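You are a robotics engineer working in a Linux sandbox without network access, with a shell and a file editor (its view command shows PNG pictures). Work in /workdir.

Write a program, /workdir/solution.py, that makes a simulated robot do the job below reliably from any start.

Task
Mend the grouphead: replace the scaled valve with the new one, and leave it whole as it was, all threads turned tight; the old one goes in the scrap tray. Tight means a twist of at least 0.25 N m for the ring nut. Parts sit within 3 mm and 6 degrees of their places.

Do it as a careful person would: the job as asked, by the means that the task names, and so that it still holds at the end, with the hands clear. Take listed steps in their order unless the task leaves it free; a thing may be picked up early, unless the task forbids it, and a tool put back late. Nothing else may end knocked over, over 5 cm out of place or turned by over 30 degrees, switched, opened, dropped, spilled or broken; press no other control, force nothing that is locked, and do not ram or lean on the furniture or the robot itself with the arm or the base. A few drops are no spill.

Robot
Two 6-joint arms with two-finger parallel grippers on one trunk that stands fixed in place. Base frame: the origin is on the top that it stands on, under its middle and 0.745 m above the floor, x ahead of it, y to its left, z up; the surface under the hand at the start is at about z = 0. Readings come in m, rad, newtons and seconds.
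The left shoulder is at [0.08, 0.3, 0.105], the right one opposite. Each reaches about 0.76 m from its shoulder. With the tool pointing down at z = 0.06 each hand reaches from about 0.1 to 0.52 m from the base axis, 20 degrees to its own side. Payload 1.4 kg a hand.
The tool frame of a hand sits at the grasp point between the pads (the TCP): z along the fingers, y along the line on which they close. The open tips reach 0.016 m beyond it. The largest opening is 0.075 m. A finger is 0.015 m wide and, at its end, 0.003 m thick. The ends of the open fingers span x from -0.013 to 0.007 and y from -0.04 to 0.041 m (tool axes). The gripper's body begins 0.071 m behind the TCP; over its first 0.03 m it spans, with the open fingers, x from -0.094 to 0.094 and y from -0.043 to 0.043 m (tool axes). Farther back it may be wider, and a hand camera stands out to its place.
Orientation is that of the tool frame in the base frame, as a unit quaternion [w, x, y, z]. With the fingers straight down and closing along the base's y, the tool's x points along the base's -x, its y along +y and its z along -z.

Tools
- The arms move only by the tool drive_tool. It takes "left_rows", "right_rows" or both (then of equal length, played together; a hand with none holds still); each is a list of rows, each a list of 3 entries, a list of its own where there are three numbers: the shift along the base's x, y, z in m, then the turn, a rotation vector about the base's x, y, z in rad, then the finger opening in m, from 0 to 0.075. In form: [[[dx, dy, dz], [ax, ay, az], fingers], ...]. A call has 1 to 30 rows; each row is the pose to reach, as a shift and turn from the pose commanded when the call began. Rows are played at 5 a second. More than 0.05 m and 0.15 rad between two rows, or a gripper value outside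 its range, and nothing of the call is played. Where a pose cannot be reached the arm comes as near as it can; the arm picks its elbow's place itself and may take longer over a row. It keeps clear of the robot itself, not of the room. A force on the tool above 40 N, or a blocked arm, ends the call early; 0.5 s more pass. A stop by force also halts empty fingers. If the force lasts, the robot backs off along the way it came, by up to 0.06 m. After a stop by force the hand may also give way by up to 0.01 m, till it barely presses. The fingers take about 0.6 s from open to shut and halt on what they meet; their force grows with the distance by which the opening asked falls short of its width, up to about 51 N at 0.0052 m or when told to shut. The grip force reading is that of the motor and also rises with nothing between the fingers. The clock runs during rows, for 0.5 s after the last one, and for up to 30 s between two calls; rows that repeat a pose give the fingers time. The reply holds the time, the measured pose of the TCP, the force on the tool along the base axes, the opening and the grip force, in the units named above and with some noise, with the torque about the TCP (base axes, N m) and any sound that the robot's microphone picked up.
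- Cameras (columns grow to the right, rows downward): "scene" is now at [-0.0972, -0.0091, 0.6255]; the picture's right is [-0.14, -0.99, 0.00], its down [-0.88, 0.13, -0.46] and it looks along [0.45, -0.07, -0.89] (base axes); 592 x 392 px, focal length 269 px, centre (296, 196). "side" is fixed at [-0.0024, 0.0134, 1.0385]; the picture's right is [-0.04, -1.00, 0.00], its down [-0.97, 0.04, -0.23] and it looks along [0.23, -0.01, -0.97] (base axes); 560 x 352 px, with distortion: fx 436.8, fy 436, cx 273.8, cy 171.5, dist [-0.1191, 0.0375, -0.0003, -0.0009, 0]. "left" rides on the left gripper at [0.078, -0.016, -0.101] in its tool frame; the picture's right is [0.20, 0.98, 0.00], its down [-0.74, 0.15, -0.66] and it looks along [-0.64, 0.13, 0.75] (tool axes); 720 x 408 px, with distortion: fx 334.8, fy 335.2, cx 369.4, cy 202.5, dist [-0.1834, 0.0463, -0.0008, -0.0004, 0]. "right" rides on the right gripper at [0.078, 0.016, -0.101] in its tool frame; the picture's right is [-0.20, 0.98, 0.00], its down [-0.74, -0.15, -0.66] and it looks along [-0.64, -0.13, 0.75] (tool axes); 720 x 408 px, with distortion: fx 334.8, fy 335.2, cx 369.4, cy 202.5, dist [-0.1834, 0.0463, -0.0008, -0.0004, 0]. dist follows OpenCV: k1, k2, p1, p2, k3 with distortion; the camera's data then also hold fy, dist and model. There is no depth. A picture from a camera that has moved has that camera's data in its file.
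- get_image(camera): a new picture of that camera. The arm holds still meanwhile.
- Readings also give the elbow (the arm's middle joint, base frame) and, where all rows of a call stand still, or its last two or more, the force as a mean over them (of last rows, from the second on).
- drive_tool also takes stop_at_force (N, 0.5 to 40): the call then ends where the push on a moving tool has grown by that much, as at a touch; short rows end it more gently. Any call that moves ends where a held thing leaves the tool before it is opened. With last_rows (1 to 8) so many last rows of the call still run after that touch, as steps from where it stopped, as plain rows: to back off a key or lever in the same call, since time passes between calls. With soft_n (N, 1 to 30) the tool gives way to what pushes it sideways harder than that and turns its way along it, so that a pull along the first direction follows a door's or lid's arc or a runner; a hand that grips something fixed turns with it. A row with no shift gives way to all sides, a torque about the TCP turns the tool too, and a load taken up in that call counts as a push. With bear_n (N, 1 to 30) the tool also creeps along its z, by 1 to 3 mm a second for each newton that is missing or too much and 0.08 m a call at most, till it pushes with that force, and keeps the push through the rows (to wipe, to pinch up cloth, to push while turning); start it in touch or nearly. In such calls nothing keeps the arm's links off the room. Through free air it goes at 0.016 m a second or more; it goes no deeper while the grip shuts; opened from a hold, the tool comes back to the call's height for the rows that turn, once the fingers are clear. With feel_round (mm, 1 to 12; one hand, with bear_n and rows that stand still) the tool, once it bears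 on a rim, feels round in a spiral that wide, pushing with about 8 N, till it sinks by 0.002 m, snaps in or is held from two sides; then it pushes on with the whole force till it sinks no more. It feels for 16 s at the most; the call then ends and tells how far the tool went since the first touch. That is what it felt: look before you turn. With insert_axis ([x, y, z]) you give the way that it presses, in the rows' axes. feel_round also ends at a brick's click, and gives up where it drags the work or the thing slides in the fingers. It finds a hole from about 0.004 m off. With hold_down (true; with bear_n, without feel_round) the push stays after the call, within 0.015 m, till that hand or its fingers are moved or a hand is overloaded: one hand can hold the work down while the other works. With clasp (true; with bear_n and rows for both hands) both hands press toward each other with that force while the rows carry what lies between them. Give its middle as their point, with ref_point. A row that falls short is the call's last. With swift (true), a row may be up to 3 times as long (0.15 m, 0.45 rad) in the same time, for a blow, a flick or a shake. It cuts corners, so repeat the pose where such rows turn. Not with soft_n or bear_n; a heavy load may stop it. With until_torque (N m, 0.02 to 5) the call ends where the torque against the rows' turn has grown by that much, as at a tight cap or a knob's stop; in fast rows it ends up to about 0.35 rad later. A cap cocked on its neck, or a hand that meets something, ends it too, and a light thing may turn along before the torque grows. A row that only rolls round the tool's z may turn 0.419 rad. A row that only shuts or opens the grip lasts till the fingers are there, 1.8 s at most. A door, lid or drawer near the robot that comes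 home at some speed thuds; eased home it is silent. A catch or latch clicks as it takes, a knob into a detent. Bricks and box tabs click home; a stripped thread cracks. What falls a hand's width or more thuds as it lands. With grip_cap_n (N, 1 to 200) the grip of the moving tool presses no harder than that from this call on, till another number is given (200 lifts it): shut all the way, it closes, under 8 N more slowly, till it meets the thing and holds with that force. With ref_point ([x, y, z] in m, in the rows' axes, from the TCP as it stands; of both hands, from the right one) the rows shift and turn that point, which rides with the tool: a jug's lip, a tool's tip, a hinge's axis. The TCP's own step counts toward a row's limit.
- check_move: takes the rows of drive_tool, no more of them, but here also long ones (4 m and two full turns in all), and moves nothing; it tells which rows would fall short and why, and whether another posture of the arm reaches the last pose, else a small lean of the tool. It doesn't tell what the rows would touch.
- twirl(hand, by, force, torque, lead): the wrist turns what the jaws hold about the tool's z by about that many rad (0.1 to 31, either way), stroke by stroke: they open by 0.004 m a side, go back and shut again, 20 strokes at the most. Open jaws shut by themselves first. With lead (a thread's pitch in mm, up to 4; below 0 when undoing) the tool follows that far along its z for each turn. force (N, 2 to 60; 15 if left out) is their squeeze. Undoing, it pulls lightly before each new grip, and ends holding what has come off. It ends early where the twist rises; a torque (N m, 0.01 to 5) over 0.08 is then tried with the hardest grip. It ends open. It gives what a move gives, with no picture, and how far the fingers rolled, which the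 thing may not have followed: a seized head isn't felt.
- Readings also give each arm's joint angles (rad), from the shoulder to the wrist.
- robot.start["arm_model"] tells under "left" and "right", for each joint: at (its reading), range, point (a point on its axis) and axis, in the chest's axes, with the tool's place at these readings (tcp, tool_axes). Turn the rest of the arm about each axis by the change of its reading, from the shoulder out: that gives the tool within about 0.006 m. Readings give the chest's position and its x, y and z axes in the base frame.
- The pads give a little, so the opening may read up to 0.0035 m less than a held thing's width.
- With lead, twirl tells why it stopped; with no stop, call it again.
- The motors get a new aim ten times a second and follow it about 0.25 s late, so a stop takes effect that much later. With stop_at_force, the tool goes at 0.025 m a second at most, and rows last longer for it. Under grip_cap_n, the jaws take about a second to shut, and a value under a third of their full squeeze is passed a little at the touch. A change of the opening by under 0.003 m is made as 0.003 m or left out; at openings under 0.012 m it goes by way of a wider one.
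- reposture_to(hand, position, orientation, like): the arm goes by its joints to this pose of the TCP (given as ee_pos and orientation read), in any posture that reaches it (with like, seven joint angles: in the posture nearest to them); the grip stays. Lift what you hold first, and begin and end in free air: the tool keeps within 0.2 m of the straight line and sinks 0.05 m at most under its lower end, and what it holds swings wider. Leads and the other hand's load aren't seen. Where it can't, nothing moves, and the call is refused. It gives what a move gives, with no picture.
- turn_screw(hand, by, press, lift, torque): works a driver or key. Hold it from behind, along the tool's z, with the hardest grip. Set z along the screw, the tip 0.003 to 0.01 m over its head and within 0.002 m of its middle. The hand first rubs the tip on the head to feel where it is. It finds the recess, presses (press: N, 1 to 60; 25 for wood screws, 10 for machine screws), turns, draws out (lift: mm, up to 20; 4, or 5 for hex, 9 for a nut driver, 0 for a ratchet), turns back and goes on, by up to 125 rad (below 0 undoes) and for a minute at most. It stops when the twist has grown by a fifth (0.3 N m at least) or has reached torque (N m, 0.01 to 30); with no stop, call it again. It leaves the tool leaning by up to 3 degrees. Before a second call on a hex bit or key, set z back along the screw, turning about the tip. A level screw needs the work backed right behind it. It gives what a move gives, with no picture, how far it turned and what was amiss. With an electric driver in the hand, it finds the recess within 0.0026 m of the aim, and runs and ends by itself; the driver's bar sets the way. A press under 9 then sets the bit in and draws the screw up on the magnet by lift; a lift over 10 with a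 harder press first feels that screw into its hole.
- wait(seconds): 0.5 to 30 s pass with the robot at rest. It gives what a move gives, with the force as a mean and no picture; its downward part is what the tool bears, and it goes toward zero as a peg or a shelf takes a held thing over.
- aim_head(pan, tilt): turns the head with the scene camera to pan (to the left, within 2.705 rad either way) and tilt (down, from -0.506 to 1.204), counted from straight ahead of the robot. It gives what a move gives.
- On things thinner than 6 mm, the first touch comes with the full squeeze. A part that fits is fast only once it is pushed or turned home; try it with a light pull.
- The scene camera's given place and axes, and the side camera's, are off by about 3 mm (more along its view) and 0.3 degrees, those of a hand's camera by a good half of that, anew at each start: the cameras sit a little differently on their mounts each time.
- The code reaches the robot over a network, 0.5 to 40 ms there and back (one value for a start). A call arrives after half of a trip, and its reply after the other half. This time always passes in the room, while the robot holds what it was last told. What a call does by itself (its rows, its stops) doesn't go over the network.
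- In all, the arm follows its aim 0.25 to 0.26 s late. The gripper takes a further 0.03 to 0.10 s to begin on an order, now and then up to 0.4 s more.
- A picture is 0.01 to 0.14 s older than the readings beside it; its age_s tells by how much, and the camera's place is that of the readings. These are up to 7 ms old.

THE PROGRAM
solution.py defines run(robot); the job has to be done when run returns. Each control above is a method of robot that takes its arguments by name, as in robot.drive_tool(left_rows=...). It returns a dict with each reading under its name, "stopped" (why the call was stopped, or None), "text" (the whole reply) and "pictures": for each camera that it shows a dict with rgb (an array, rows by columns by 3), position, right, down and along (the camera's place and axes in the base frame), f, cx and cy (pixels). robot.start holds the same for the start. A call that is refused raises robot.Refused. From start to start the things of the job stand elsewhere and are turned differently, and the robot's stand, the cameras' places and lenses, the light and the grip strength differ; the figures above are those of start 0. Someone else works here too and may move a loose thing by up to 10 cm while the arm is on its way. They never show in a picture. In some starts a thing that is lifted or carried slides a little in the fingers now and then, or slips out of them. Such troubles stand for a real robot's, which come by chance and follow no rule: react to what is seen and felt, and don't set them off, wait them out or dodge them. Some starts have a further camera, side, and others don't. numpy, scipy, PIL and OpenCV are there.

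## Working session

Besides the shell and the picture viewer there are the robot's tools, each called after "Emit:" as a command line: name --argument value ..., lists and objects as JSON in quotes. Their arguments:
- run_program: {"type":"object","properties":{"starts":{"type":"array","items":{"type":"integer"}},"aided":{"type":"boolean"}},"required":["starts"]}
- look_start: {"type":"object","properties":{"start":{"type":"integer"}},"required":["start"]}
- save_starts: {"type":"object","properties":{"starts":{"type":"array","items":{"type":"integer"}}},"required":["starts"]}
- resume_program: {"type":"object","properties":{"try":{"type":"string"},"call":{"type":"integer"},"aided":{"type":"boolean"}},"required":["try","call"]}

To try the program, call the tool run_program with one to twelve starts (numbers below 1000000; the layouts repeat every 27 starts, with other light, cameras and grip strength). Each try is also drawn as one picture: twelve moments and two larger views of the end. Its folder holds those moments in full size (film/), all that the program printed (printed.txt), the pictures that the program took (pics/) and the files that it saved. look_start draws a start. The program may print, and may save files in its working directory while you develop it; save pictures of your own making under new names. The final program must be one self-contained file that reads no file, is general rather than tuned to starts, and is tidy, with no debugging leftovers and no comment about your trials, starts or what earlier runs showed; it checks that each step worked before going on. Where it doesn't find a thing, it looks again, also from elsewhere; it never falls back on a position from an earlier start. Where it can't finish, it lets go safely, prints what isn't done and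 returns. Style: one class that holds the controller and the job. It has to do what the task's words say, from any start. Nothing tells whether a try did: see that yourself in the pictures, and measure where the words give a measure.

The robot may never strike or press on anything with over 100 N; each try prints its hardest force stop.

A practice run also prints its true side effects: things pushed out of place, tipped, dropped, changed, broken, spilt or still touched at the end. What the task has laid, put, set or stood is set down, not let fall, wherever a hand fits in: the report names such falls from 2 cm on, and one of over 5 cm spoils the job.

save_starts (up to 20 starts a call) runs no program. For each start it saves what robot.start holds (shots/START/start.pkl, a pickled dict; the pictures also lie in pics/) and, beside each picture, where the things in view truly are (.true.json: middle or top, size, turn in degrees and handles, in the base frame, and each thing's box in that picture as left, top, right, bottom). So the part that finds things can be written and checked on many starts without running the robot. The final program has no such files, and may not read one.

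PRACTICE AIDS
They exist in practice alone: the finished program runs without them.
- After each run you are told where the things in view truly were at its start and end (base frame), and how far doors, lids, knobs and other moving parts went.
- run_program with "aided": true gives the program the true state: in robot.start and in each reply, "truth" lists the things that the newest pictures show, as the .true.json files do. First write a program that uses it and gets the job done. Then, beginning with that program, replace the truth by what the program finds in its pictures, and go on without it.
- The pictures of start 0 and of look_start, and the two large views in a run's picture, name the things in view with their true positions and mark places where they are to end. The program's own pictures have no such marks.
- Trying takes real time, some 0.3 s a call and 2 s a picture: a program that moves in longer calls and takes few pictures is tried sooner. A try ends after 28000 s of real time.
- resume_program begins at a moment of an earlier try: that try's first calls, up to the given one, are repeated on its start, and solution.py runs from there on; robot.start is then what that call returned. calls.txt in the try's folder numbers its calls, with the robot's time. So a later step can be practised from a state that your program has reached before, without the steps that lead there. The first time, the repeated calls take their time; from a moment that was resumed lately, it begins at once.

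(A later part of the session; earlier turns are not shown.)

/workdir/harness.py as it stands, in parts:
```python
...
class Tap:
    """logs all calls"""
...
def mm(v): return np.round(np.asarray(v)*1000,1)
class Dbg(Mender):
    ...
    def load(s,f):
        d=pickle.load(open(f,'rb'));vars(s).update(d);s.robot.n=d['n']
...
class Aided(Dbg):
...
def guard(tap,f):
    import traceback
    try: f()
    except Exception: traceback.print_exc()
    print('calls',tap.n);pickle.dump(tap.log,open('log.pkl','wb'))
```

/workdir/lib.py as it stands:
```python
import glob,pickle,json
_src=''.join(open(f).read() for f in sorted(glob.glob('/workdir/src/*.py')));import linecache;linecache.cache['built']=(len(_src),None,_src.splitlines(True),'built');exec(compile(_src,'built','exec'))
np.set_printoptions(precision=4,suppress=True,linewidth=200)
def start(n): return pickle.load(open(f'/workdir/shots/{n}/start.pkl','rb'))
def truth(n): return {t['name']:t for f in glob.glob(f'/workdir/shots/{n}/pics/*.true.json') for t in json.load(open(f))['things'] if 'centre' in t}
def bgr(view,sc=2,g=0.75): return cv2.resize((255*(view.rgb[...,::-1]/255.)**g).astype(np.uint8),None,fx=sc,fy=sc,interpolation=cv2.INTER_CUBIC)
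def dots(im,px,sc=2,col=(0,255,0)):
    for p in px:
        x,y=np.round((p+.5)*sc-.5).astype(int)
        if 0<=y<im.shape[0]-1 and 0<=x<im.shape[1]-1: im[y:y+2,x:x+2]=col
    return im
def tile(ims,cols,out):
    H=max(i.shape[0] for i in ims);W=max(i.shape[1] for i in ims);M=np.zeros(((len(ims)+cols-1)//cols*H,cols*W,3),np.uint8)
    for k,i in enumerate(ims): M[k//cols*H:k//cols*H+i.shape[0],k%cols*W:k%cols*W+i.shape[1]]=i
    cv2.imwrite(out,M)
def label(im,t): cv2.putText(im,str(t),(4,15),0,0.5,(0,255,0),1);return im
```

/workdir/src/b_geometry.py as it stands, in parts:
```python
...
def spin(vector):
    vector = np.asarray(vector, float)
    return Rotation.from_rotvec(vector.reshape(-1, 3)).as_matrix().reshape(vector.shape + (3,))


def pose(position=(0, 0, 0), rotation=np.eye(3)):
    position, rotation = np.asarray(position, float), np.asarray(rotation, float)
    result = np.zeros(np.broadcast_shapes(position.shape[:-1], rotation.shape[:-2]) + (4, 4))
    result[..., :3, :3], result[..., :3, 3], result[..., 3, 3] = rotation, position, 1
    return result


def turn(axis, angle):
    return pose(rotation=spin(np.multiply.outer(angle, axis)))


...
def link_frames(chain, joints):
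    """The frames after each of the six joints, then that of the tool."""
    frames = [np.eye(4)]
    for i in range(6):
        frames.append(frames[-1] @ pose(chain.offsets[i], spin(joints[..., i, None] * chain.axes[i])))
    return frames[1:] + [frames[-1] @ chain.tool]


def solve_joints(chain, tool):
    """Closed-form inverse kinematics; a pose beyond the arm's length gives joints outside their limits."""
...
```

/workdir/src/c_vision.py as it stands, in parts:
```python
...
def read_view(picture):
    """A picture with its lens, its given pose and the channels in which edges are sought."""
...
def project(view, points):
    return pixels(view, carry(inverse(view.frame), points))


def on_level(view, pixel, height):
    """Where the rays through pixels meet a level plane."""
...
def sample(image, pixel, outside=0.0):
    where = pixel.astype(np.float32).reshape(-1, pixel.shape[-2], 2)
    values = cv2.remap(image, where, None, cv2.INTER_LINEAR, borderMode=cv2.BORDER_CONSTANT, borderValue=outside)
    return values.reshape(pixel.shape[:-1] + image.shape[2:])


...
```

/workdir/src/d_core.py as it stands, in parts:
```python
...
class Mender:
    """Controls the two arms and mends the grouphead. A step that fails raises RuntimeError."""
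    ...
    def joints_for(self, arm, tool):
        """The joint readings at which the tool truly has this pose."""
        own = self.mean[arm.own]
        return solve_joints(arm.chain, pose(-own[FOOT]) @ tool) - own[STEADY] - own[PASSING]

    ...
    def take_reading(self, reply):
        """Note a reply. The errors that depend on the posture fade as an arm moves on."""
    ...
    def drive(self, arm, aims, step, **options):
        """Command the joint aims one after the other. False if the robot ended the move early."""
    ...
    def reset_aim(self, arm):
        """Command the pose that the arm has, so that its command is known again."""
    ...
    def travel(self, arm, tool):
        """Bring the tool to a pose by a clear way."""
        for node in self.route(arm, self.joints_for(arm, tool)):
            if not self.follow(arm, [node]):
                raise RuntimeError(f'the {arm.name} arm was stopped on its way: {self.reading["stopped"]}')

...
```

Emit:
run_program --starts '[0]' --aided true

```text
start 0: the program ran to its end; ended at 370 s after 233 calls; force stops 0; side effects: none; picture: runs/011_start0/film.png
truly, at the start (base frame, m): new valve middle [0.301, -0.079, 0.043], turned -7.0 degrees; valve cover middle [0.3, 0.125, 0.108], turned -90.0 degrees; ring nut middle [0.3, 0.125, 0.096], turned -90.0 degrees; scrap tray top [0.23, -0.04, 0.016], turned 90.0 degrees; grouphead leaflet middle [0.532, 0.165, 0.133], turned -90.0 degrees; spare grouphead middle [0.278, 0.125, 0.055], turned -90.0 degrees; white parts board middle [0.285, 0.125, 0.014], turned -90.0 degrees; scrap tray middle [0.23, -0.04, 0.023], turned -90.0 degrees
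truly, at the end (base frame, m): new valve middle [0.3, 0.125, 0.091], turned 13.0 degrees; valve spring middle [0.299, 0.125, 0.098], turned -89.0 degrees; valve cover middle [0.305, 0.223, 0.028], turned 52.0 degrees; ring nut middle [0.207, 0.322, 0.022], turned 142.0 degrees; scaled valve middle [0.219, -0.029, 0.025], turned 177.0 degrees; scrap tray top [0.23, -0.04, 0.016], turned 90.0 degrees; spare grouphead middle [0.277, 0.125, 0.055], turned -90.0 degrees; white parts board middle [0.285, 0.125, 0.014], turned -90.0 degrees; grouphead leaflet middle [0.532, 0.165, 0.133], turned -90.0 degrees; scrap tray middle [0.23, -0.04, 0.023], turned -90.0 degrees
0. 0. 0.]
  settle 178 n=1 miss [-0.6  0.7 -0.4]
  settle 180 n=1 miss [-0.1 -0.2  0.3]
  look 184 left ok=True found [75. 68.] [0.95 0.77] jump [-0.5 -0.6  0.3] [ 0.1 -0.1 -0.3] head [-0.2  0.6 -3.5]
   held new valve belief-truth [ 0.9  1.  -1.7] tilt 1 in hand [13.8 -0.  54.7]
  settle 185 n=1 miss [-0.1  0.2 -0.7]
  lower 192 n=7 miss [ 1.   0.9 -2. ] F [1.6, -1.7, 0.4]
  look 195 left ok=True found [66. 77.] [0.89 0.73] jump [-0.4 -0.6  0.2] [-0.1  0.  -0.1] head [-0.   0.6 -3.8]
   truth new valve [ 0.  0. 91.] tilt 0 z [0.06, 0.122]
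 plan valve spring: left cost 0.52 lean 9 roll [ 0.07 -0.07] goal [0.3051 0.1283 0.079 ] 0.3s
  look 198 left ok=True found [45. 53.] [1.   0.72] jump [1.  0.3 0.2] [ 0.  -0.2  0. ] head [-0.1  0.6 -1.8]
   confirm valve spring [-0.4 -0.4  0. ]
  settle 199 n=1 miss [-0.7 -0.5 -1.3]
  settle 202 n=2 miss [-0.2  0.4 -0. ]
  look 207 left ok=True found [81. 79.] [1.   0.85] jump [0.5 1.3 0.1] [ 0.2 -0.1  0.2] head [ 0.2  0.6 -1.3]
   held valve spring belief-truth [0.4 0.9 1.1] tilt 0 in hand [ 5.4 -0.  36.6]
  settle 212 n=5 miss [-0.8 -0.  -0.2]
  lower 220 n=8 miss [-0.7 -0.1  0.7] F [3.0, -1.6, 4.7]
  look 223 left ok=True found [76. 94.] [1.   0.85] jump [-0.3 -0.2  0. ] [-0.  -0.  -0.1] head [ 0.3  0.6 -2.4]
   truth valve spring [-1. -0. 98.] tilt 0 z [0.079, 0.117]
 plan valve cover: left cost 0.36 lean 9 roll [-0.07 -0.07] goal [0.3054 0.1282 0.085 ] 0.3s
  look 226 left ok=True found [37. 28.] [1.   0.93] jump [ 1.1 -1.4  0.6] [-0.2 -0.2 -0.1] head [ 0.1  0.4 -1.8]
   confirm valve cover [ 0.3  0.3 -0. ]
  settle 227 n=1 miss [0.5 0.7 1.8]
  settle 229 n=1 miss [0.1 0.2 0.5]
   !! 232 drive_tool stopped in row 7 (left hand): the held thing left the tool; the commanded pose is now the measured one []
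Traceback (most recent call last):
  File "/workdir/harness.py", line 61, in guard
    try: f()
         ~^^
  File "solution.py", line 11, in job
    m.transfer(p,m.station(p));m.keep('fitted_'+p.name.split()[-1]);m.look(m.arms[0]);m.tell(p)
    ~~~~~~~~~~^^^^^^^^^^^^^^^^
  File "built", line 993, in transfer
    return self.leave(part, goal, plan)
           ~~~~~~~~~~^^^^^^^^^^^^^^^^^^
  File "built", line 973, in leave
    self.travel(arm, rise(goal.lift) @ plan.leave)
    ~~~~~~~~~~~^^^^^^^^^^^^^^^^^^^^^^^^^^^^^^^^^^^
  File "built", line 679, in travel
    raise RuntimeError(f'the {arm.name} arm was stopped on its way: {self.reading["stopped"]}')
RuntimeError: the left arm was stopped on its way: None
calls 233
```

```bash
cd /workdir; head -95 runs/011_start0/printed.txt | cut -c1-150; python - <<'E'
import pickle
log=pickle.load(open('/workdir/runs/011_start0/log.pkl','rb'))
for n,k,r in log[230:]:
    print(n,r['clock'],r['stopped'],r['left_ee_pos'],r['left_opening'],r['left_gripper_force'],[l for l in r['text'].split('\n') if not l.startswith(('left_','right_','chest','head','clock'))])
E
```

```text
  look 3 right ok=True found [69. 67.] [0.84 1.  ] jump [ 7.7 -2.8 -5.2] [-3.8 -1.9  1.3] head [-0.5 -0.2  4.3]
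  look 5 right ok=False found [41. 39.] [0.58 0.93] jump [ 0.   0.  -0.1] [-0. -0. -0.] head [-0.5 -0.2  4.3]
  look 8 left ok=True found [81. 55.] [0.89 0.86] jump [ 1.6 -1.6  2.6] [-0.3 -0.9 -0.6] head [-0.4 -0.3  0.4]
  look 10 left ok=True found [43. 31.] [0.81 0.69] jump [0.8 2.8 1.3] [ 0.1 -0.6  0.1] head [-0.3 -0.3 -0.2]
  look 13 left ok=True found [62. 74.] [1. 1.] jump [ 2.3  0.5 -1.3] [-0.2 -0.2  0.2] head [ 0.1 -0.  -1.4]
  look 16 left ok=True found [70. 53.] [0.95 1.  ] jump [-0.8  1.6 -0.4] [0.2 0.1 0.1] head [ 0.2  0.3 -0.3]
  settle 18 n=2 miss [-0.4  0.1 -0.4]
  stroke 21 3.70 turned 3.69 loos 1.17 dz 0.9 F [2.7, -0.3, 0.9] T [-0.03, -0.29, -0.05] lag6 0.013
  look 25 left ok=True found [72. 51.] [0.95 0.98] jump [-0.4  1.  -0.4] [0.1 0.  0. ] head [0.1 0.7 0.3]
  settle 28 n=3 miss [-0.3  0.3 -0.3]
  stroke 31 3.70 turned 3.69 loos 2.35 dz 0.7 F [2.7, -1.7, 1.2] T [0.25, 0.1, -0.09] lag6 0.015
  look 35 left ok=True found [72. 51.] [0.94 0.88] jump [ 0.3  1.1 -0.2] [ 0.1 -0.1  0.2] head [0.1 0.7 0.5]
  settle 40 n=5 miss [-0.1 -1.3  0.2]
  stroke 43 3.70 turned 3.69 loos 3.52 dz 0.7 F [2.5, -0.5, -0.6] T [0.07, 0.0, -0.11] lag6 0.01
  look 47 left ok=True found [74. 51.] [0.95 1.  ] jump [-0.   0.4 -0.2] [ 0.2 -0.1 -0.1] head [0.  0.8 0.3]
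  settle 50 n=3 miss [-0.2  0.1 -0.1]
  stroke 53 3.70 turned 3.69 loos 4.70 dz 0.5 F [2.8, -1.5, 1.0] T [0.04, -0.11, -0.07] lag6 0.011
  look 57 left ok=True found [73. 50.] [0.94 0.86] jump [0.5 1.2 0.2] [ 0.  -0.   0.2] head [-0.   0.7  0.5]
  settle 59 n=2 miss [-0.4  0.2  0.4]
  stroke 62 3.70 turned 3.68 loos 5.87 dz -0.1 F [1.8, -0.6, 1.4] T [0.07, -0.13, -0.05] lag6 0.016
  rises False
  look 68 left ok=True found [72. 49.] [0.94 0.98] jump [0.2 0.7 0. ] [-0.  -0.   0.1] head [-0.   0.7  0.6]
  settle 72 n=4 miss [-0.4 -0.3 -0. ]
  stroke 75 3.70 turned 3.69 loos 7.04 dz -0.1 F [2.6, -1.3, -0.1] T [0.07, 0.05, -0.01] lag6 0.006
  rises True
 plan ring nut: left cost 0.50 lean 5 roll [-0.06  0.02] goal [0.2101 0.3276 0.012 ] 0.6s
  look 82 left ok=True found [56. 64.] [1.   0.94] jump [ 1.   0.7 -0.2] [ 0.  -0.1  0.1] head [ 0.2  0.5 -2. ]
  settle 83 n=1 miss [ 0.1 -0.1 -0.1]
  settle 89 n=5 miss [ 0.4 -0.8  0.7]
  look 94 left ok=True found [39. 52.] [1.   0.96] jump [ 2.7 -2.2  0. ] [-0.5 -0.3 -0.3] head [-0.   0.3  0.5]
   held ring nut belief-truth [0.2 0.8 1.1] tilt 1 in hand [ 3.6 -0.  20.9]
   !! 95 drive_tool None ["left hand out of reach, approached as far as the arm can: row 1 (row 1: the arm would meet the robot's body; short by 0.006
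   !! 97 drive_tool None ["left hand out of reach, approached as far as the arm can: row 1 (row 1: the arm would meet the robot's body; short by 0.009
   !! 99 drive_tool None ["left hand out of reach, approached as far as the arm can: row 1 (row 1: the arm would meet the robot's body; short by 0.011
   !! 101 drive_tool None ["left hand out of reach, approached as far as the arm can: row 1 (row 1: the arm would meet the robot's body; short by 0.01
   !! 103 drive_tool None ["left hand out of reach, approached as far as the arm can: row 1 (row 1: the arm would meet the robot's body; short by 0.01
  settle 104 n=10 miss [ 2.  -3.2 26.4]
   !! 105 drive_tool None ["left hand out of reach, approached as far as the arm can: row 1 (row 1: the arm would meet the robot's body; short by 0.00
  lower 106 n=2 miss [ 2.  -3.1 34.4] F [-0.3, -0.3, -0.4]
 plan valve cover: left cost 0.46 lean 9 roll [-0.07 -0.08] goal [0.3301 0.3276 0.012 ] 0.6s
  look 111 left ok=True found [70. 80.] [1.  0.8] jump [ 0.4  1.3 -0.3] [ 0.1  0.1 -0. ] head [ 0.1  0.4 -1.9]
  settle 114 n=3 miss [-1.  -0.8  1.1]
  settle 120 n=5 miss [-0.8  1.5  0.1]
  look 125 left ok=True found [31. 24.] [1.   0.83] jump [ 1.5 -1.4  0.7] [-0.2 -0.3 -0.2] head [ 0.   0.4 -1.9]
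   held valve cover belief-truth [0.2 0.8 0.2] tilt 1 in hand [ 3.8 -0.  34.8]
  settle 128 n=3 miss [ 0.3 -0.5  0.7]
  lower 131 n=3 miss [ 1.3 -0.7 -0.2] F [1.4, 0.0, -0.2]
 plan valve spring: left cost 0.91 lean 9 roll [-0.07  0.06] goal [0.2901 0.2476 0.012 ] 0.4s
  look 136 left ok=True found [71. 95.] [1.   0.87] jump [ 0.8  1.2 -0.3] [ 0.3 -0.1 -0. ] head [ 0.2  0.5 -2.4]
  settle 138 n=2 miss [ 0.4 -0.   1.9]
  settle 144 n=5 miss [ 1.4  0.7 -0.4]
  look 149 left ok=True found [47. 75.] [0.98 0.76] jump [ 0.6 -0.7  0.2] [-0.  -0.2 -0.2] head [-0.   0.5 -1.3]
   held valve spring belief-truth [ 0.   0.3 -0.2] tilt 0 in hand [ 6.5 -0.  36.2]
  settle 150 n=1 miss [-0.7  0.8 -0.3]
  lower 152 n=2 miss [-0.4 -0.4 -0.7] F [0.9, -0.1, 5.4]
 plan scaled valve: right cost 1.55 lean 41 roll [ 0.04 -0.63] goal [ 0.2505 -0.0626  0.0186] 1.1s
  look 158 right ok=True found [21. 55.] [0.55 0.77] jump [ 2.2  0.7 -0.7] [-0.1 -0.2  0.2] head [-0.4  0.5 -0.4]
  settle 159 n=1 miss [-1.2  0.4 -0.7]
  settle 162 n=2 miss [-0.  -0.3 -0.7]
  look 167 right ok=True found [49. 44.] [0.94 0.98] jump [ 4.2 -0.9 -1.1] [ 0.6 -0.6 -0.9] head [-0.4  0.   1.2]
   held scaled valve belief-truth [ 0.1 -1.5  0.8] tilt 59 in hand [36.2 -0.  41.8]
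  settle 168 n=1 miss [-1.6 -0.3  1. ]
  lower 170 n=2 miss [ 0.6 -0.3  1. ] F [-1.0, 1.3, 3.5]
 plan new valve: left cost 0.55 lean 14 roll [-0.04 -0.06] goal [0.3048 0.1276 0.06  ] 0.5s
  look 177 left ok=True found [51.  0.] [0.94 0.  ] jump [ 0.2  1.4 -1.8] [0.5 0.  0. ] head [-0.4 -0.   1.3]
   confirm new valve [0. 0. 0.]
  settle 178 n=1 miss [-0.6  0.7 -0.4]
  settle 180 n=1 miss [-0.1 -0.2  0.3]
  look 184 left ok=True found [75. 68.] [0.95 0.77] jump [-0.5 -0.6  0.3] [ 0.1 -0.1 -0.3] head [-0.2  0.6 -3.5]
   held new valve belief-truth [ 0.9  1.  -1.7] tilt 1 in hand [13.8 -0.  54.7]
  settle 185 n=1 miss [-0.1  0.2 -0.7]
  lower 192 n=7 miss [ 1.   0.9 -2. ] F [1.6, -1.7, 0.4]
  look 195 left ok=True found [66. 77.] [0.89 0.73] jump [-0.4 -0.6  0.2] [-0.1  0.  -0.1] head [-0.   0.6 -3.8]
   truth new valve [ 0.  0. 91.] tilt 0 z [0.06, 0.122]
 plan valve spring: left cost 0.52 lean 9 roll [ 0.07 -0.07] goal [0.3051 0.1283 0.079 ] 0.3s
  look 198 left ok=True found [45. 53.] [1.   0.72] jump [1.  0.3 0.2] [ 0.  -0.2  0. ] head [-0.1  0.6 -1.8]
   confirm valve spring [-0.4 -0.4  0. ]
  settle 199 n=1 miss [-0.7 -0.5 -1.3]
  settle 202 n=2 miss [-0.2  0.4 -0. ]
  look 207 left ok=True found [81. 79.] [1.   0.85] jump [0.5 1.3 0.1] [ 0.2 -0.1  0.2] head [ 0.2  0.6 -1.3]
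   held valve spring belief-truth [0.4 0.9 1.1] tilt 0 in hand [ 5.4 -0.  36.6]
  settle 212 n=5 miss [-0.8 -0.  -0.2]
  lower 220 n=8 miss [-0.7 -0.1  0.7] F [3.0, -1.6, 4.7]
  look 223 left ok=True found [76. 94.] [1.   0.85] jump [-0.3 -0.2  0. ] [-0.  -0.  -0.1] head [ 0.3  0.6 -2.4]
   truth valve spring [-1. -0. 98.] tilt 0 z [0.079, 0.117]
 plan valve cover: left cost 0.36 lean 9 roll [-0.07 -0.07] goal [0.3054 0.1282 0.085 ] 0.3s
  look 226 left ok=True found [37. 28.] [1.   0.93] jump [ 1.1 -1.4  0.6] [-0.2 -0.2 -0.1] head [ 0.1  0.4 -1.8]
   confirm valve cover [ 0.3  0.3 -0. ]
  settle 227 n=1 miss [0.5 0.7 1.8]
  settle 229 n=1 miss [0.1 0.2 0.5]
   !! 232 drive_tool stopped in row 7 (left hand): the held thing left the tool; the commanded pose is now the measured one []
Traceback (most recent call last):
  File "/workdir/harness.py", line 61, in guard
    try: f()
         ~^^
drive_tool 364.8 None [0.3251, 0.324, 0.0438] 0.025 27.6 ["left joints allow a turn about the tool's z of: [2.094, -2.269]", 'the right forearm leant on something, up to 17 N']
drive_tool 366.4 None [0.3229, 0.3235, 0.0795] 0.025 28.1 ["left joints allow a turn about the tool's z of: [2.094, -2.269]", 'the right forearm leant on something, up to 16 N']
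drive_tool 369.4 stopped in row 7 (left hand): the held thing left the tool; the commanded pose is now the measured one [0.3202, 0.1723, 0.1681] 0.0 39.0 ["left joints allow a turn about the tool's z of: [2.094, -2.269]", 'the right forearm leant on something, up to 18 N', 'stopped in row 7 (left hand): the held thing left the tool; the commanded pose is now the measured one']
reposture_to 370.1 None [0.3203, 0.1726, 0.1681] 0.0 40.1 []
```

View /workdir/runs/011_start0/film.png

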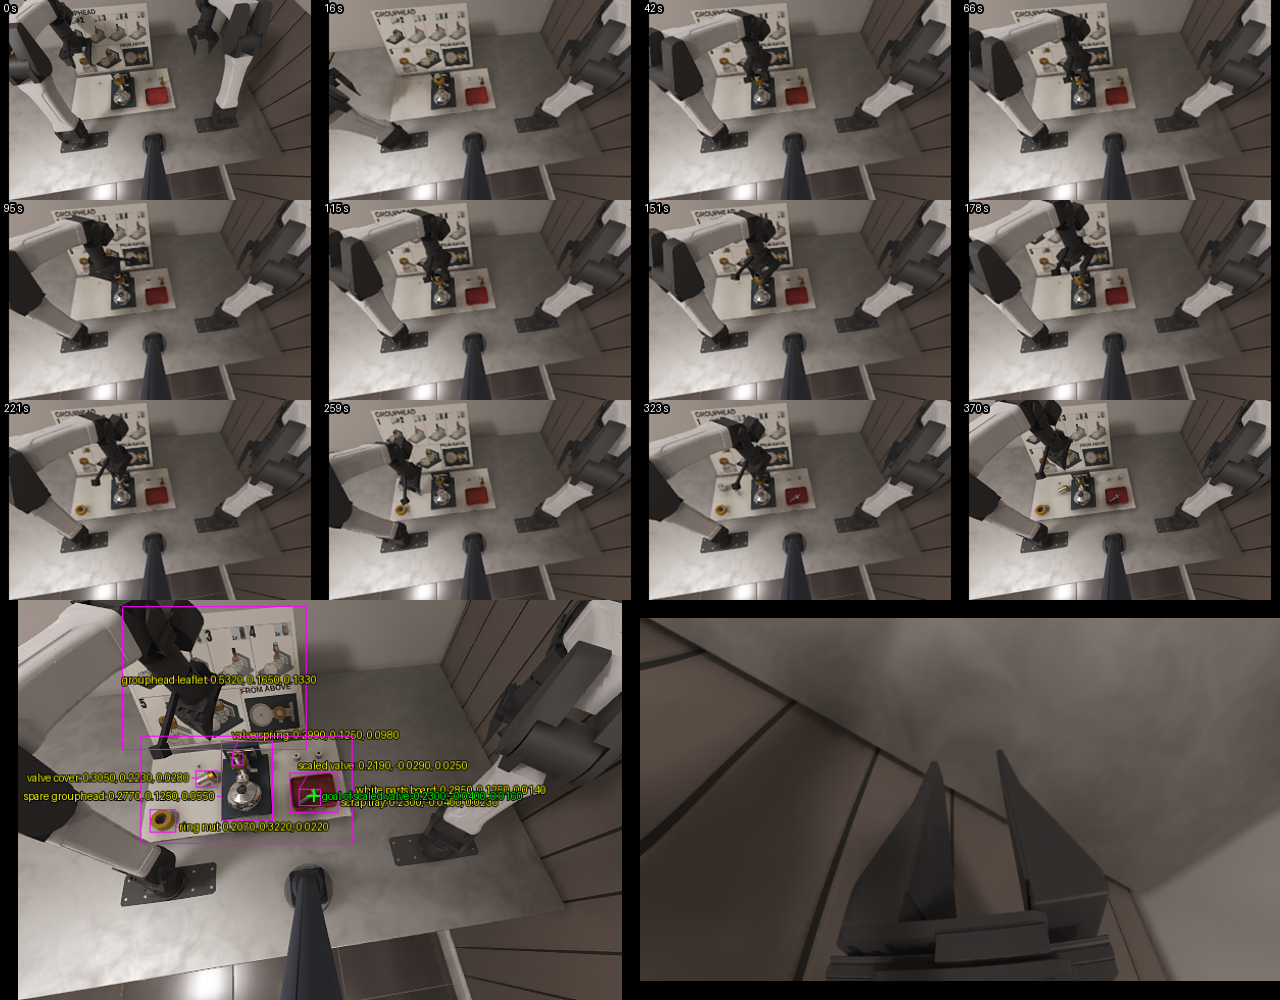

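```bash
cd /workdir; cat > t.py <<'E'
from harness import *
log=pickle.load(open('/workdir/runs/011_start0/log.pkl','rb'))
m=Mender(Record(start=log[0][2]));A={a.name:a for a in m.arms}
T={h:link_frames(A[h].chain,A[h].joints)[-1] for h in HANDS};U={h:A[h].joints for h in HANDS}
le=[i for i,(n,k,r) in enumerate(log) if 'leant' in r['text']];print('leant',le[:3],le[-1],len(le))
for i,(n,k,r) in enumerate(log):
    if n=='reposture_to':
        h=k['hand'];T[h]=link_frames(A[h].chain,A[h].joints)[-1];U[h]=A[h].joints;m.take_reading(r)
    if n!='drive_tool': continue
    h='left' if 'left_rows' in k else 'right';a=A[h];d,w,o=k[h+'_rows'][-1];T[h]=pose(T[h][:3,3]+d,spin(w)@T[h][:3,:3]);u=solve_joints(a.chain,T[h]);q0=a.joints;m.take_reading(r)
    if 82<i<90 or 111<i<121 or 136<i<145 or 207<i<221: print(i,len(k[h+'_rows']),'du',mm(u-U[h]).round(),'dq',mm(a.joints-q0).round(),'lag',mm(u-a.joints).round())
    U[h]=u
v=read_view(log[0][2]['pictures']['scene']);print(on_level(v,np.array([[435,95],[540,300],[283,283]]),0.))
E
python t.py
```

```text
leant [6, 7, 9] 232 188
83 3 du [  0. -12.  98. -88.  -5.  -3.] dq [  2. -10.  97. -87.  -2.  -3.] lag [  3. -19.  12. -14. -12. -10.]
84 3 du [ -5.  -4.  88. -86.  -3.  -1.] dq [ -4.  -7.  90. -88. -10.  -4.] lag [  2. -17.  10. -12.  -5.  -7.]
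85 2 du [  5.  24.  14. -15.  19.  16.] dq [  4.   1.  15. -15.   5.   4.] lag [  3.   7.   9. -12.   9.   5.]
86 2 du [ -4.   1. -20.  -0.   1. -14.] dq [-2.  2. -3. -4. -0. -5.] lag [ 1.  6. -8. -8. 10. -4.]
87 2 du [-0.  0. 19. 22.  1. 12.] dq [-1. -1.  6.  4.  1.  5.] lag [ 2.  6.  5. 10. 11.  4.]
88 2 du [ -0.   0. -18.  -0.   1. -10.] dq [ 1.  2. -4.  5.  1. -2.] lag [ 1.  4. -8.  5. 10. -4.]
89 2 du [  0. -23.   0. -21.   0.   9.] dq [ 1. -1. -4. -3.  1.  2.] lag [  0. -18.  -4. -13.  10.   3.]
112 3 du [  9. -24. 108. -79. -27.  -2.] dq [ 11.  -0.  78. -70.  -6.  -4.] lag [  4.  -7.  13. -15.  -7.  -8.]
113 2 du [-12.  -1.   6.  -5.  25.   0.] dq [ -5.  -0.  12. -12.   8.  -0.] lag [-4. -8.  8. -8. 10. -8.]
114 2 du [ 11.  -1. -26.  31. -22.  12.] dq [ 5. -1. -8. 12. -8.  2.] lag [  3.  -8. -11.  12.  -4.   2.]
115 3 du [  -8.   -4.  112. -111.   19.  -12.] dq [ -5.  -4.  97. -92.   4.  -2.] lag [-1. -8.  3. -7. 10. -8.]
116 2 du [  7.  -0.  12. -14.   0.  -0.] dq [ 4. -0.  8. -8. -1. -2.] lag [  2.  -8.   7. -13.  11.  -6.]
117 2 du [-4. -0.  2. -4.  0. 10.] dq [-3.  1.  3. -4.  0.  2.] lag [  0.  -9.   6. -12.  11.   2.]
118 2 du [ 4.  0. -0.  0. -0. -0.] dq [ 4. -1.  1. -0. -1.  0.] lag [ -0.  -9.   5. -12.  12.   2.]
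119 2 du [ -2.  -0. -18.   0.  -0.  -0.] dq [-2.  0. -2. -3.  1.  2.] lag [ -0.  -9. -11.  -9.  10.   0.]
120 2 du [  0.   0.  18.  24.  -0. -10.] dq [-1. -2.  2.  7.  2. -9.] lag [ 1. -7.  4.  8.  9. -1.]
137 4 du [   4.  -32.  129. -125.   -3.    6.] dq [  4.  -8. 105. -94.  -2.   2.] lag [  0. -15.  11. -13.  -5.   6.]
138 2 du [ 0. -6.  6. -6.  0.  4.] dq [ -0. -11.  11.  -7.   1.   4.] lag [  0. -10.   7. -13.  -7.   6.]
139 3 du [ -0.  21.  89. -85.  -0.   1.] dq [  2.   1.  91. -88.  -1.   5.] lag [ -1.  10.   5. -10.  -6.   2.]
140 2 du [ -7.  -0.  14. -14.  -0. -14.] dq [ -3.   2.  17. -14.  -0.   0.] lag [ -5.   8.   3. -10.  -6. -13.]
141 2 du [  6. -20. -19.  -0.   0.  -4.] dq [ 3. -2. -3. -5.  0. -7.] lag [ -2. -10. -13.  -5.  -6.  -9.]
142 2 du [-6. 21. 17. 28. -0. 14.] dq [-5.  2. -0.  9. -0.  0.] lag [-3.  8.  4. 14. -6.  5.]
143 2 du [  4. -20.   1. -28.   0.   2.] dq [-0. -0.  1. -3. -2.  3.] lag [  2. -11.   4. -10.  -4.   4.]
144 2 du [  2.  -1.   0.  -0.  19. -14.] dq [ 0.  0.  1. -3.  3. -8.] lag [  4. -12.   4.  -7.  12.  -2.]
208 2 du [  2.  -0.  22. -34.  -2.   2.] dq [  2.   0.   4. -10.  -1.   2.] lag [  3.   4.  12. -10.  -6.   6.]
209 2 du [  0. -12.   6.  26.  -0.   0.] dq [ 0. -1.  8.  8. -0.  0.] lag [ 3. -7. 11.  8. -6.  7.]
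210 2 du [ -0.  -0.   1. -24.   0.   0.] dq [  1.   0.   6. -11.   2.   5.] lag [ 1. -7.  6. -6. -8.  2.]
211 2 du [ -8.   0. -18.  20.  -0. -14.] dq [-4. -1. -3.  5. -2. -5.] lag [-3. -6. -9.  9. -7. -7.]
212 2 du [ 8. 12. -1.  0. -1. 11.] dq [ 4.  1. -1.  1. -0.  2.] lag [ 1.  5. -9.  8. -7.  2.]
213 2 du [ -6. -16.  44. -41.   0. -10.] dq [ -4.  -1.  23. -21.   0.  -4.] lag [ -1. -10.  12. -13.  -8.  -4.]
214 2 du [  5.  -3.  26. -23.  -0.   9.] dq [  2.  -0.  28. -26.  -2.   2.] lag [  2. -13.  10.  -9.  -6.   3.]
215 2 du [  0.  -3.  30. -27.  21.  -0.] dq [ -0.  -0.  28. -24.   5.  -2.] lag [  2. -15.  12. -13.  11.   5.]
216 2 du [ -0.  -2.  30. -28. -21.  -0.] dq [  2.  -0.  24. -24.  -5.   2.] lag [ -0. -17.  18. -17.  -6.   3.]
217 2 du [ -5.  -1.  25. -24.  21.  -0.] dq [ -5.  -2.  30. -25.   5.  -0.] lag [  0. -17.  13. -16.  11.   3.]
218 2 du [  5.  -1.  29. -29. -21.  -0.] dq [  4.  -5.  34. -33.  -4.   0.] lag [  1. -12.   8. -11.  -7.   3.]
219 2 du [ -5.   0.  28. -29.  21.   0.] dq [ -3.  -1.  29. -30.   3.  -0.] lag [ -1. -12.   7.  -9.  11.   3.]
220 2 du [  5.   0.  20. -20. -21.   0.] dq [  3. -11.  14. -14.  -3.   2.] lag [  1.   0.  13. -16.  -6.   1.]
[[ 0.5232 -0.5538  0.    ]
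 [-0.106  -0.5454  0.    ]
 [ 0.0093  0.0051  0.    ]]
```

```bash
cd /workdir; cat > solution.py <<'E'
import sys;sys.path.insert(0,'/workdir')
from harness import *
def run(robot):
    tap=Tap(robot);m=Aided(tap)
    def job():
        for a in m.arms:
            print(a.name);s=np.sign(a.chain.offsets[0,1])
            m.reset_aim(a)
            q=m.joints_for(a,pose([0.3,0.2*s,0.15])@turn(Z,-0.4*s)@turn(Y,-0.15)@DOWNWARD)
            def go(u,tag,waits=0):
                q0=a.joints;m.drive(a,[u],0.03);print(tag,'t',m.reading['clock'],'dq',mm(a.joints-q0).round(),'lag',mm(a.aim-a.joints).round())
                for i in range(waits):
                    m.take_reading(tap.wait(seconds=[0.5,0.5,1,3][i]));print('      wait',mm(a.aim-a.joints).round())
            go(q,'far',4)
            go(q+0.04,'+40',4);go(q,'-40',4)
            for i in range(6): go(a.aim+0.004,'+4')
            go(a.aim,'hold',1)
            for j in (0,1,2,3):
                go(a.aim-0.05*np.eye(6)[j],'j%d'%j)
            for amp in (0.02,0.02):
                m.drive(a,[q+amp*(-1)**k*(1-(k//1)/8) for k in range(9) for _ in range(2)],0.05);print('degauss',mm(a.aim-a.joints).round())
            m.travel(a,pose([0.3,0.3*s,0.15])@DOWNWARD)
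    guard(tap,job)
E
```

```text
(no output)
```

Emit:
run_program --starts '[0]'

```text
start 0: the program ran to its end; ended at 95 s after 62 calls; force stops 0; side effects: none; picture: runs/012_start0/film.png
truly, at the start (base frame, m): new valve middle [0.301, -0.079, 0.043], turned -7.0 degrees; valve cover middle [0.3, 0.125, 0.108], turned -90.0 degrees; ring nut middle [0.3, 0.125, 0.096], turned -90.0 degrees; scrap tray top [0.23, -0.04, 0.016], turned 90.0 degrees; grouphead leaflet middle [0.532, 0.165, 0.133], turned -90.0 degrees; spare grouphead middle [0.278, 0.125, 0.055], turned -90.0 degrees; white parts board middle [0.285, 0.125, 0.014], turned -90.0 degrees; scrap tray middle [0.23, -0.04, 0.023], turned -90.0 degrees
truly, at the end (base frame, m): new valve middle [0.301, -0.079, 0.043], turned -7.0 degrees; valve cover middle [0.3, 0.125, 0.108], turned -90.0 degrees; ring nut middle [0.3, 0.125, 0.096], turned -90.0 degrees; scrap tray top [0.23, -0.04, 0.016], turned 90.0 degrees; spare grouphead middle [0.278, 0.125, 0.055], turned -90.0 degrees; white parts board middle [0.285, 0.125, 0.014], turned -90.0 degrees; grouphead leaflet middle [0.532, 0.165, 0.133], turned -90.0 degrees; scrap tray middle [0.23, -0.04, 0.023], turned -90.0 degrees
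 dq [-1. -4. -0. -1. -1. -0.] lag [  1. -11.   3.  -4.  -7.  -3.]
+4 t 27.8 dq [ 2. -0.  1. -1.  2.  1.] lag [ 3. -6.  6.  0. -5.  0.]
+4 t 28.7 dq [ 5.  0.  2.  2.  2. -0.] lag [ 2. -3.  8.  2. -3.  4.]
+4 t 29.6 dq [ 6.  1.  5. -0.  0.  4.] lag [-0.  1.  7.  7.  0.  4.]
+4 t 30.5 dq [ 0.  0.  7.  0. -0.  5.] lag [ 4.  4.  4. 11.  5.  3.]
+4 t 31.5 dq [4. 0. 2. 6. 3. 2.] lag [4. 8. 6. 9. 6. 5.]
hold t 32.4 dq [0. 0. 0. 0. 0. 0.] lag [4. 8. 6. 9. 6. 5.]
      wait [4. 8. 5. 9. 6. 5.]
j0 t 34.3 dq [-43.   1.   1.   1.  -0.   2.] lag [-3.  8.  4.  8.  6.  3.]
j1 t 35.3 dq [ -0. -32.   1.  -1.   0.   1.] lag [ -3. -11.   3.  10.   6.   2.]
j2 t 36.2 dq [ -0.  -3. -34.   4.   0.  -0.] lag [ -2.  -8. -12.   5.   6.   2.]
j3 t 37.1 dq [  0.  -1.  -4. -30.  -1.   0.] lag [ -3.  -7.  -9. -15.   7.   2.]
degauss [-1.  0. -6.  5. -1. -2.]
degauss [-1. -3.  3. -4. -1. -3.]
right
far t 50.2 dq [ 385. -454.  429. -135.    7.  -10.] lag [  3. -12.   8.  -7.   3.  -6.]
      wait [  3. -13.   8.  -7.   3.  -6.]
      wait [  2. -13.   8.  -7.   3.  -6.]
      wait [  2. -13.   8.  -7.   3.  -6.]
      wait [  2. -12.   7.  -7.   3.  -6.]
+40 t 58.2 dq [37. 14. 41. 25. 36. 26.] lag [ 5. 14.  6.  8.  7.  7.]
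      wait [ 5. 14.  6.  8.  7.  7.]
      wait [ 4. 14.  5.  8.  6.  7.]
      wait [ 4. 14.  5.  8.  6.  7.]
      wait [ 4. 13.  5.  8.  6.  7.]
-40 t 66.2 dq [-34. -12. -21. -27. -26. -25.] lag [ -3. -16. -14.  -5.  -8.  -8.]
      wait [ -3. -15. -14.  -5.  -8.  -8.]
      wait [ -3. -16. -13.  -6.  -8.  -8.]
      wait [ -3. -15. -13.  -5.  -8.  -8.]
      wait [ -3. -14. -13.  -5.  -8.  -8.]
+4 t 74.2 dq [ 4. -2.  0.  0.  2.  0.] lag [-2. -8. -9. -2. -5. -4.]
+4 t 75.1 dq [ 2. -0.  0.  0.  0.  2.] lag [ 0. -4. -5.  2. -2. -2.]
+4 t 76.0 dq [ 5.  1.  0. -1.  3.  2.] lag [-1. -1. -1.  7. -1.  0.]
+4 t 77.0 dq [ 0.  0.  0.  4. -0.  0.] lag [2. 3. 3. 7. 4. 4.]
+4 t 77.9 dq [6. 0. 0. 2. 4. 7.] lag [1. 7. 6. 8. 4. 1.]
+4 t 78.8 dq [ 5.  0.  5.  2.  5. -0.] lag [ 0. 11.  5. 10.  2.  5.]
hold t 79.8 dq [-0. -0.  1.  1.  0.  3.] lag [ 0. 11.  5.  9.  2.  2.]
      wait [ 0. 11.  5.  9.  2.  2.]
j0 t 81.7 dq [-45.   3.   1.   1.   0.  -1.] lag [-5.  8.  4.  8.  2.  4.]
j1 t 82.6 dq [  0. -34.  -0.   3.  -0.   0.] lag [-5. -9.  4.  5.  2.  3.]
j2 t 83.6 dq [ -1.   0. -30.   2.   0.  -0.] lag [ -4.  -9. -16.   3.   2.   4.]
j3 t 84.5 dq [ -2.  -1.  -7. -38.  -0.   1.] lag [-3. -8. -9. -9.  2.  2.]
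degauss [-1. -0. -1. -5. -3. -2.]
degauss [ 1. -0. -1. -6. -2. -5.]
calls 62
```

```bash
cd /workdir; head -42 $(ls -d runs/*|tail -1)/printed.txt
```

```text
left
far t 2.7 dq [ 382. -440.  395. -103.    3.  -15.] lag [  3. -11.   3.  -5.   8.  -2.]
      wait [  2. -12.   3.  -5.   8.  -2.]
      wait [  2. -12.   3.  -5.   8.  -2.]
      wait [  2. -12.   3.  -5.   8.  -2.]
      wait [  2. -12.   3.  -5.   8.  -2.]
+40 t 10.7 dq [36. 22. 34. 22. 40. 26.] lag [ 6.  6.  8. 13.  8. 12.]
      wait [ 4.  7.  8. 13.  8. 11.]
      wait [ 4.  7.  8. 13.  8. 11.]
      wait [ 4.  6.  9. 12.  8. 11.]
      wait [ 3.  6.  8. 12.  8. 11.]
-40 t 18.7 dq [-33. -15. -29. -18. -21. -21.] lag [ -3. -19.  -2. -11. -11.  -8.]
      wait [ -4. -19.  -2. -11. -12.  -7.]
      wait [ -4. -19.  -2. -10. -12.  -7.]
      wait [ -4. -19.  -2. -10. -13.  -7.]
      wait [ -4. -19.  -1. -10. -13.  -7.]
+4 t 26.8 dq [-1. -4. -0. -1. -1. -0.] lag [  1. -11.   3.  -4.  -7.  -3.]
+4 t 27.8 dq [ 2. -0.  1. -1.  2.  1.] lag [ 3. -6.  6.  0. -5.  0.]
+4 t 28.7 dq [ 5.  0.  2.  2.  2. -0.] lag [ 2. -3.  8.  2. -3.  4.]
+4 t 29.6 dq [ 6.  1.  5. -0.  0.  4.] lag [-0.  1.  7.  7.  0.  4.]
+4 t 30.5 dq [ 0.  0.  7.  0. -0.  5.] lag [ 4.  4.  4. 11.  5.  3.]
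+4 t 31.5 dq [4. 0. 2. 6. 3. 2.] lag [4. 8. 6. 9. 6. 5.]
hold t 32.4 dq [0. 0. 0. 0. 0. 0.] lag [4. 8. 6. 9. 6. 5.]
      wait [4. 8. 5. 9. 6. 5.]
j0 t 34.3 dq [-43.   1.   1.   1.  -0.   2.] lag [-3.  8.  4.  8.  6.  3.]
j1 t 35.3 dq [ -0. -32.   1.  -1.   0.   1.] lag [ -3. -11.   3.  10.   6.   2.]
j2 t 36.2 dq [ -0.  -3. -34.   4.   0.  -0.] lag [ -2.  -8. -12.   5.   6.   2.]
j3 t 37.1 dq [  0.  -1.  -4. -30.  -1.   0.] lag [ -3.  -7.  -9. -15.   7.   2.]
degauss [-1.  0. -6.  5. -1. -2.]
degauss [-1. -3.  3. -4. -1. -3.]
right
far t 50.2 dq [ 385. -454.  429. -135.    7.  -10.] lag [  3. -12.   8.  -7.   3.  -6.]
      wait [  3. -13.   8.  -7.   3.  -6.]
      wait [  2. -13.   8.  -7.   3.  -6.]
      wait [  2. -13.   8.  -7.   3.  -6.]
      wait [  2. -12.   7.  -7.   3.  -6.]
+40 t 58.2 dq [37. 14. 41. 25. 36. 26.] lag [ 5. 14.  6.  8.  7.  7.]
      wait [ 5. 14.  6.  8.  7.  7.]
      wait [ 4. 14.  5.  8.  6.  7.]
      wait [ 4. 14.  5.  8.  6.  7.]
      wait [ 4. 13.  5.  8.  6.  7.]
-40 t 66.2 dq [-34. -12. -21. -27. -26. -25.] lag [ -3. -16. -14.  -5.  -8.  -8.]
```

```bash
cd /workdir; cat > t.py <<'E'
from lib import *
ims=[]
for n in range(27):
    v=read_view(start(n)['pictures']['scene'])
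    a,b=np.meshgrid(np.arange(0.8,-0.8,-0.005),np.arange(0.75,-0.15,-0.005))
    im=(255*(sample(v.rgb,project(v,np.stack([b,a,0*a],-1)))[...,::-1]/255)**0.7).astype(np.uint8).copy()
    for y in(0.5,-0.5): im[::3,int((0.8-y)/0.005)]=(0,255,0)
    ims.append(label(im,n))
tile(ims,5,'tmp/a.png')
E
python t.py
```

```text
(no output)
```

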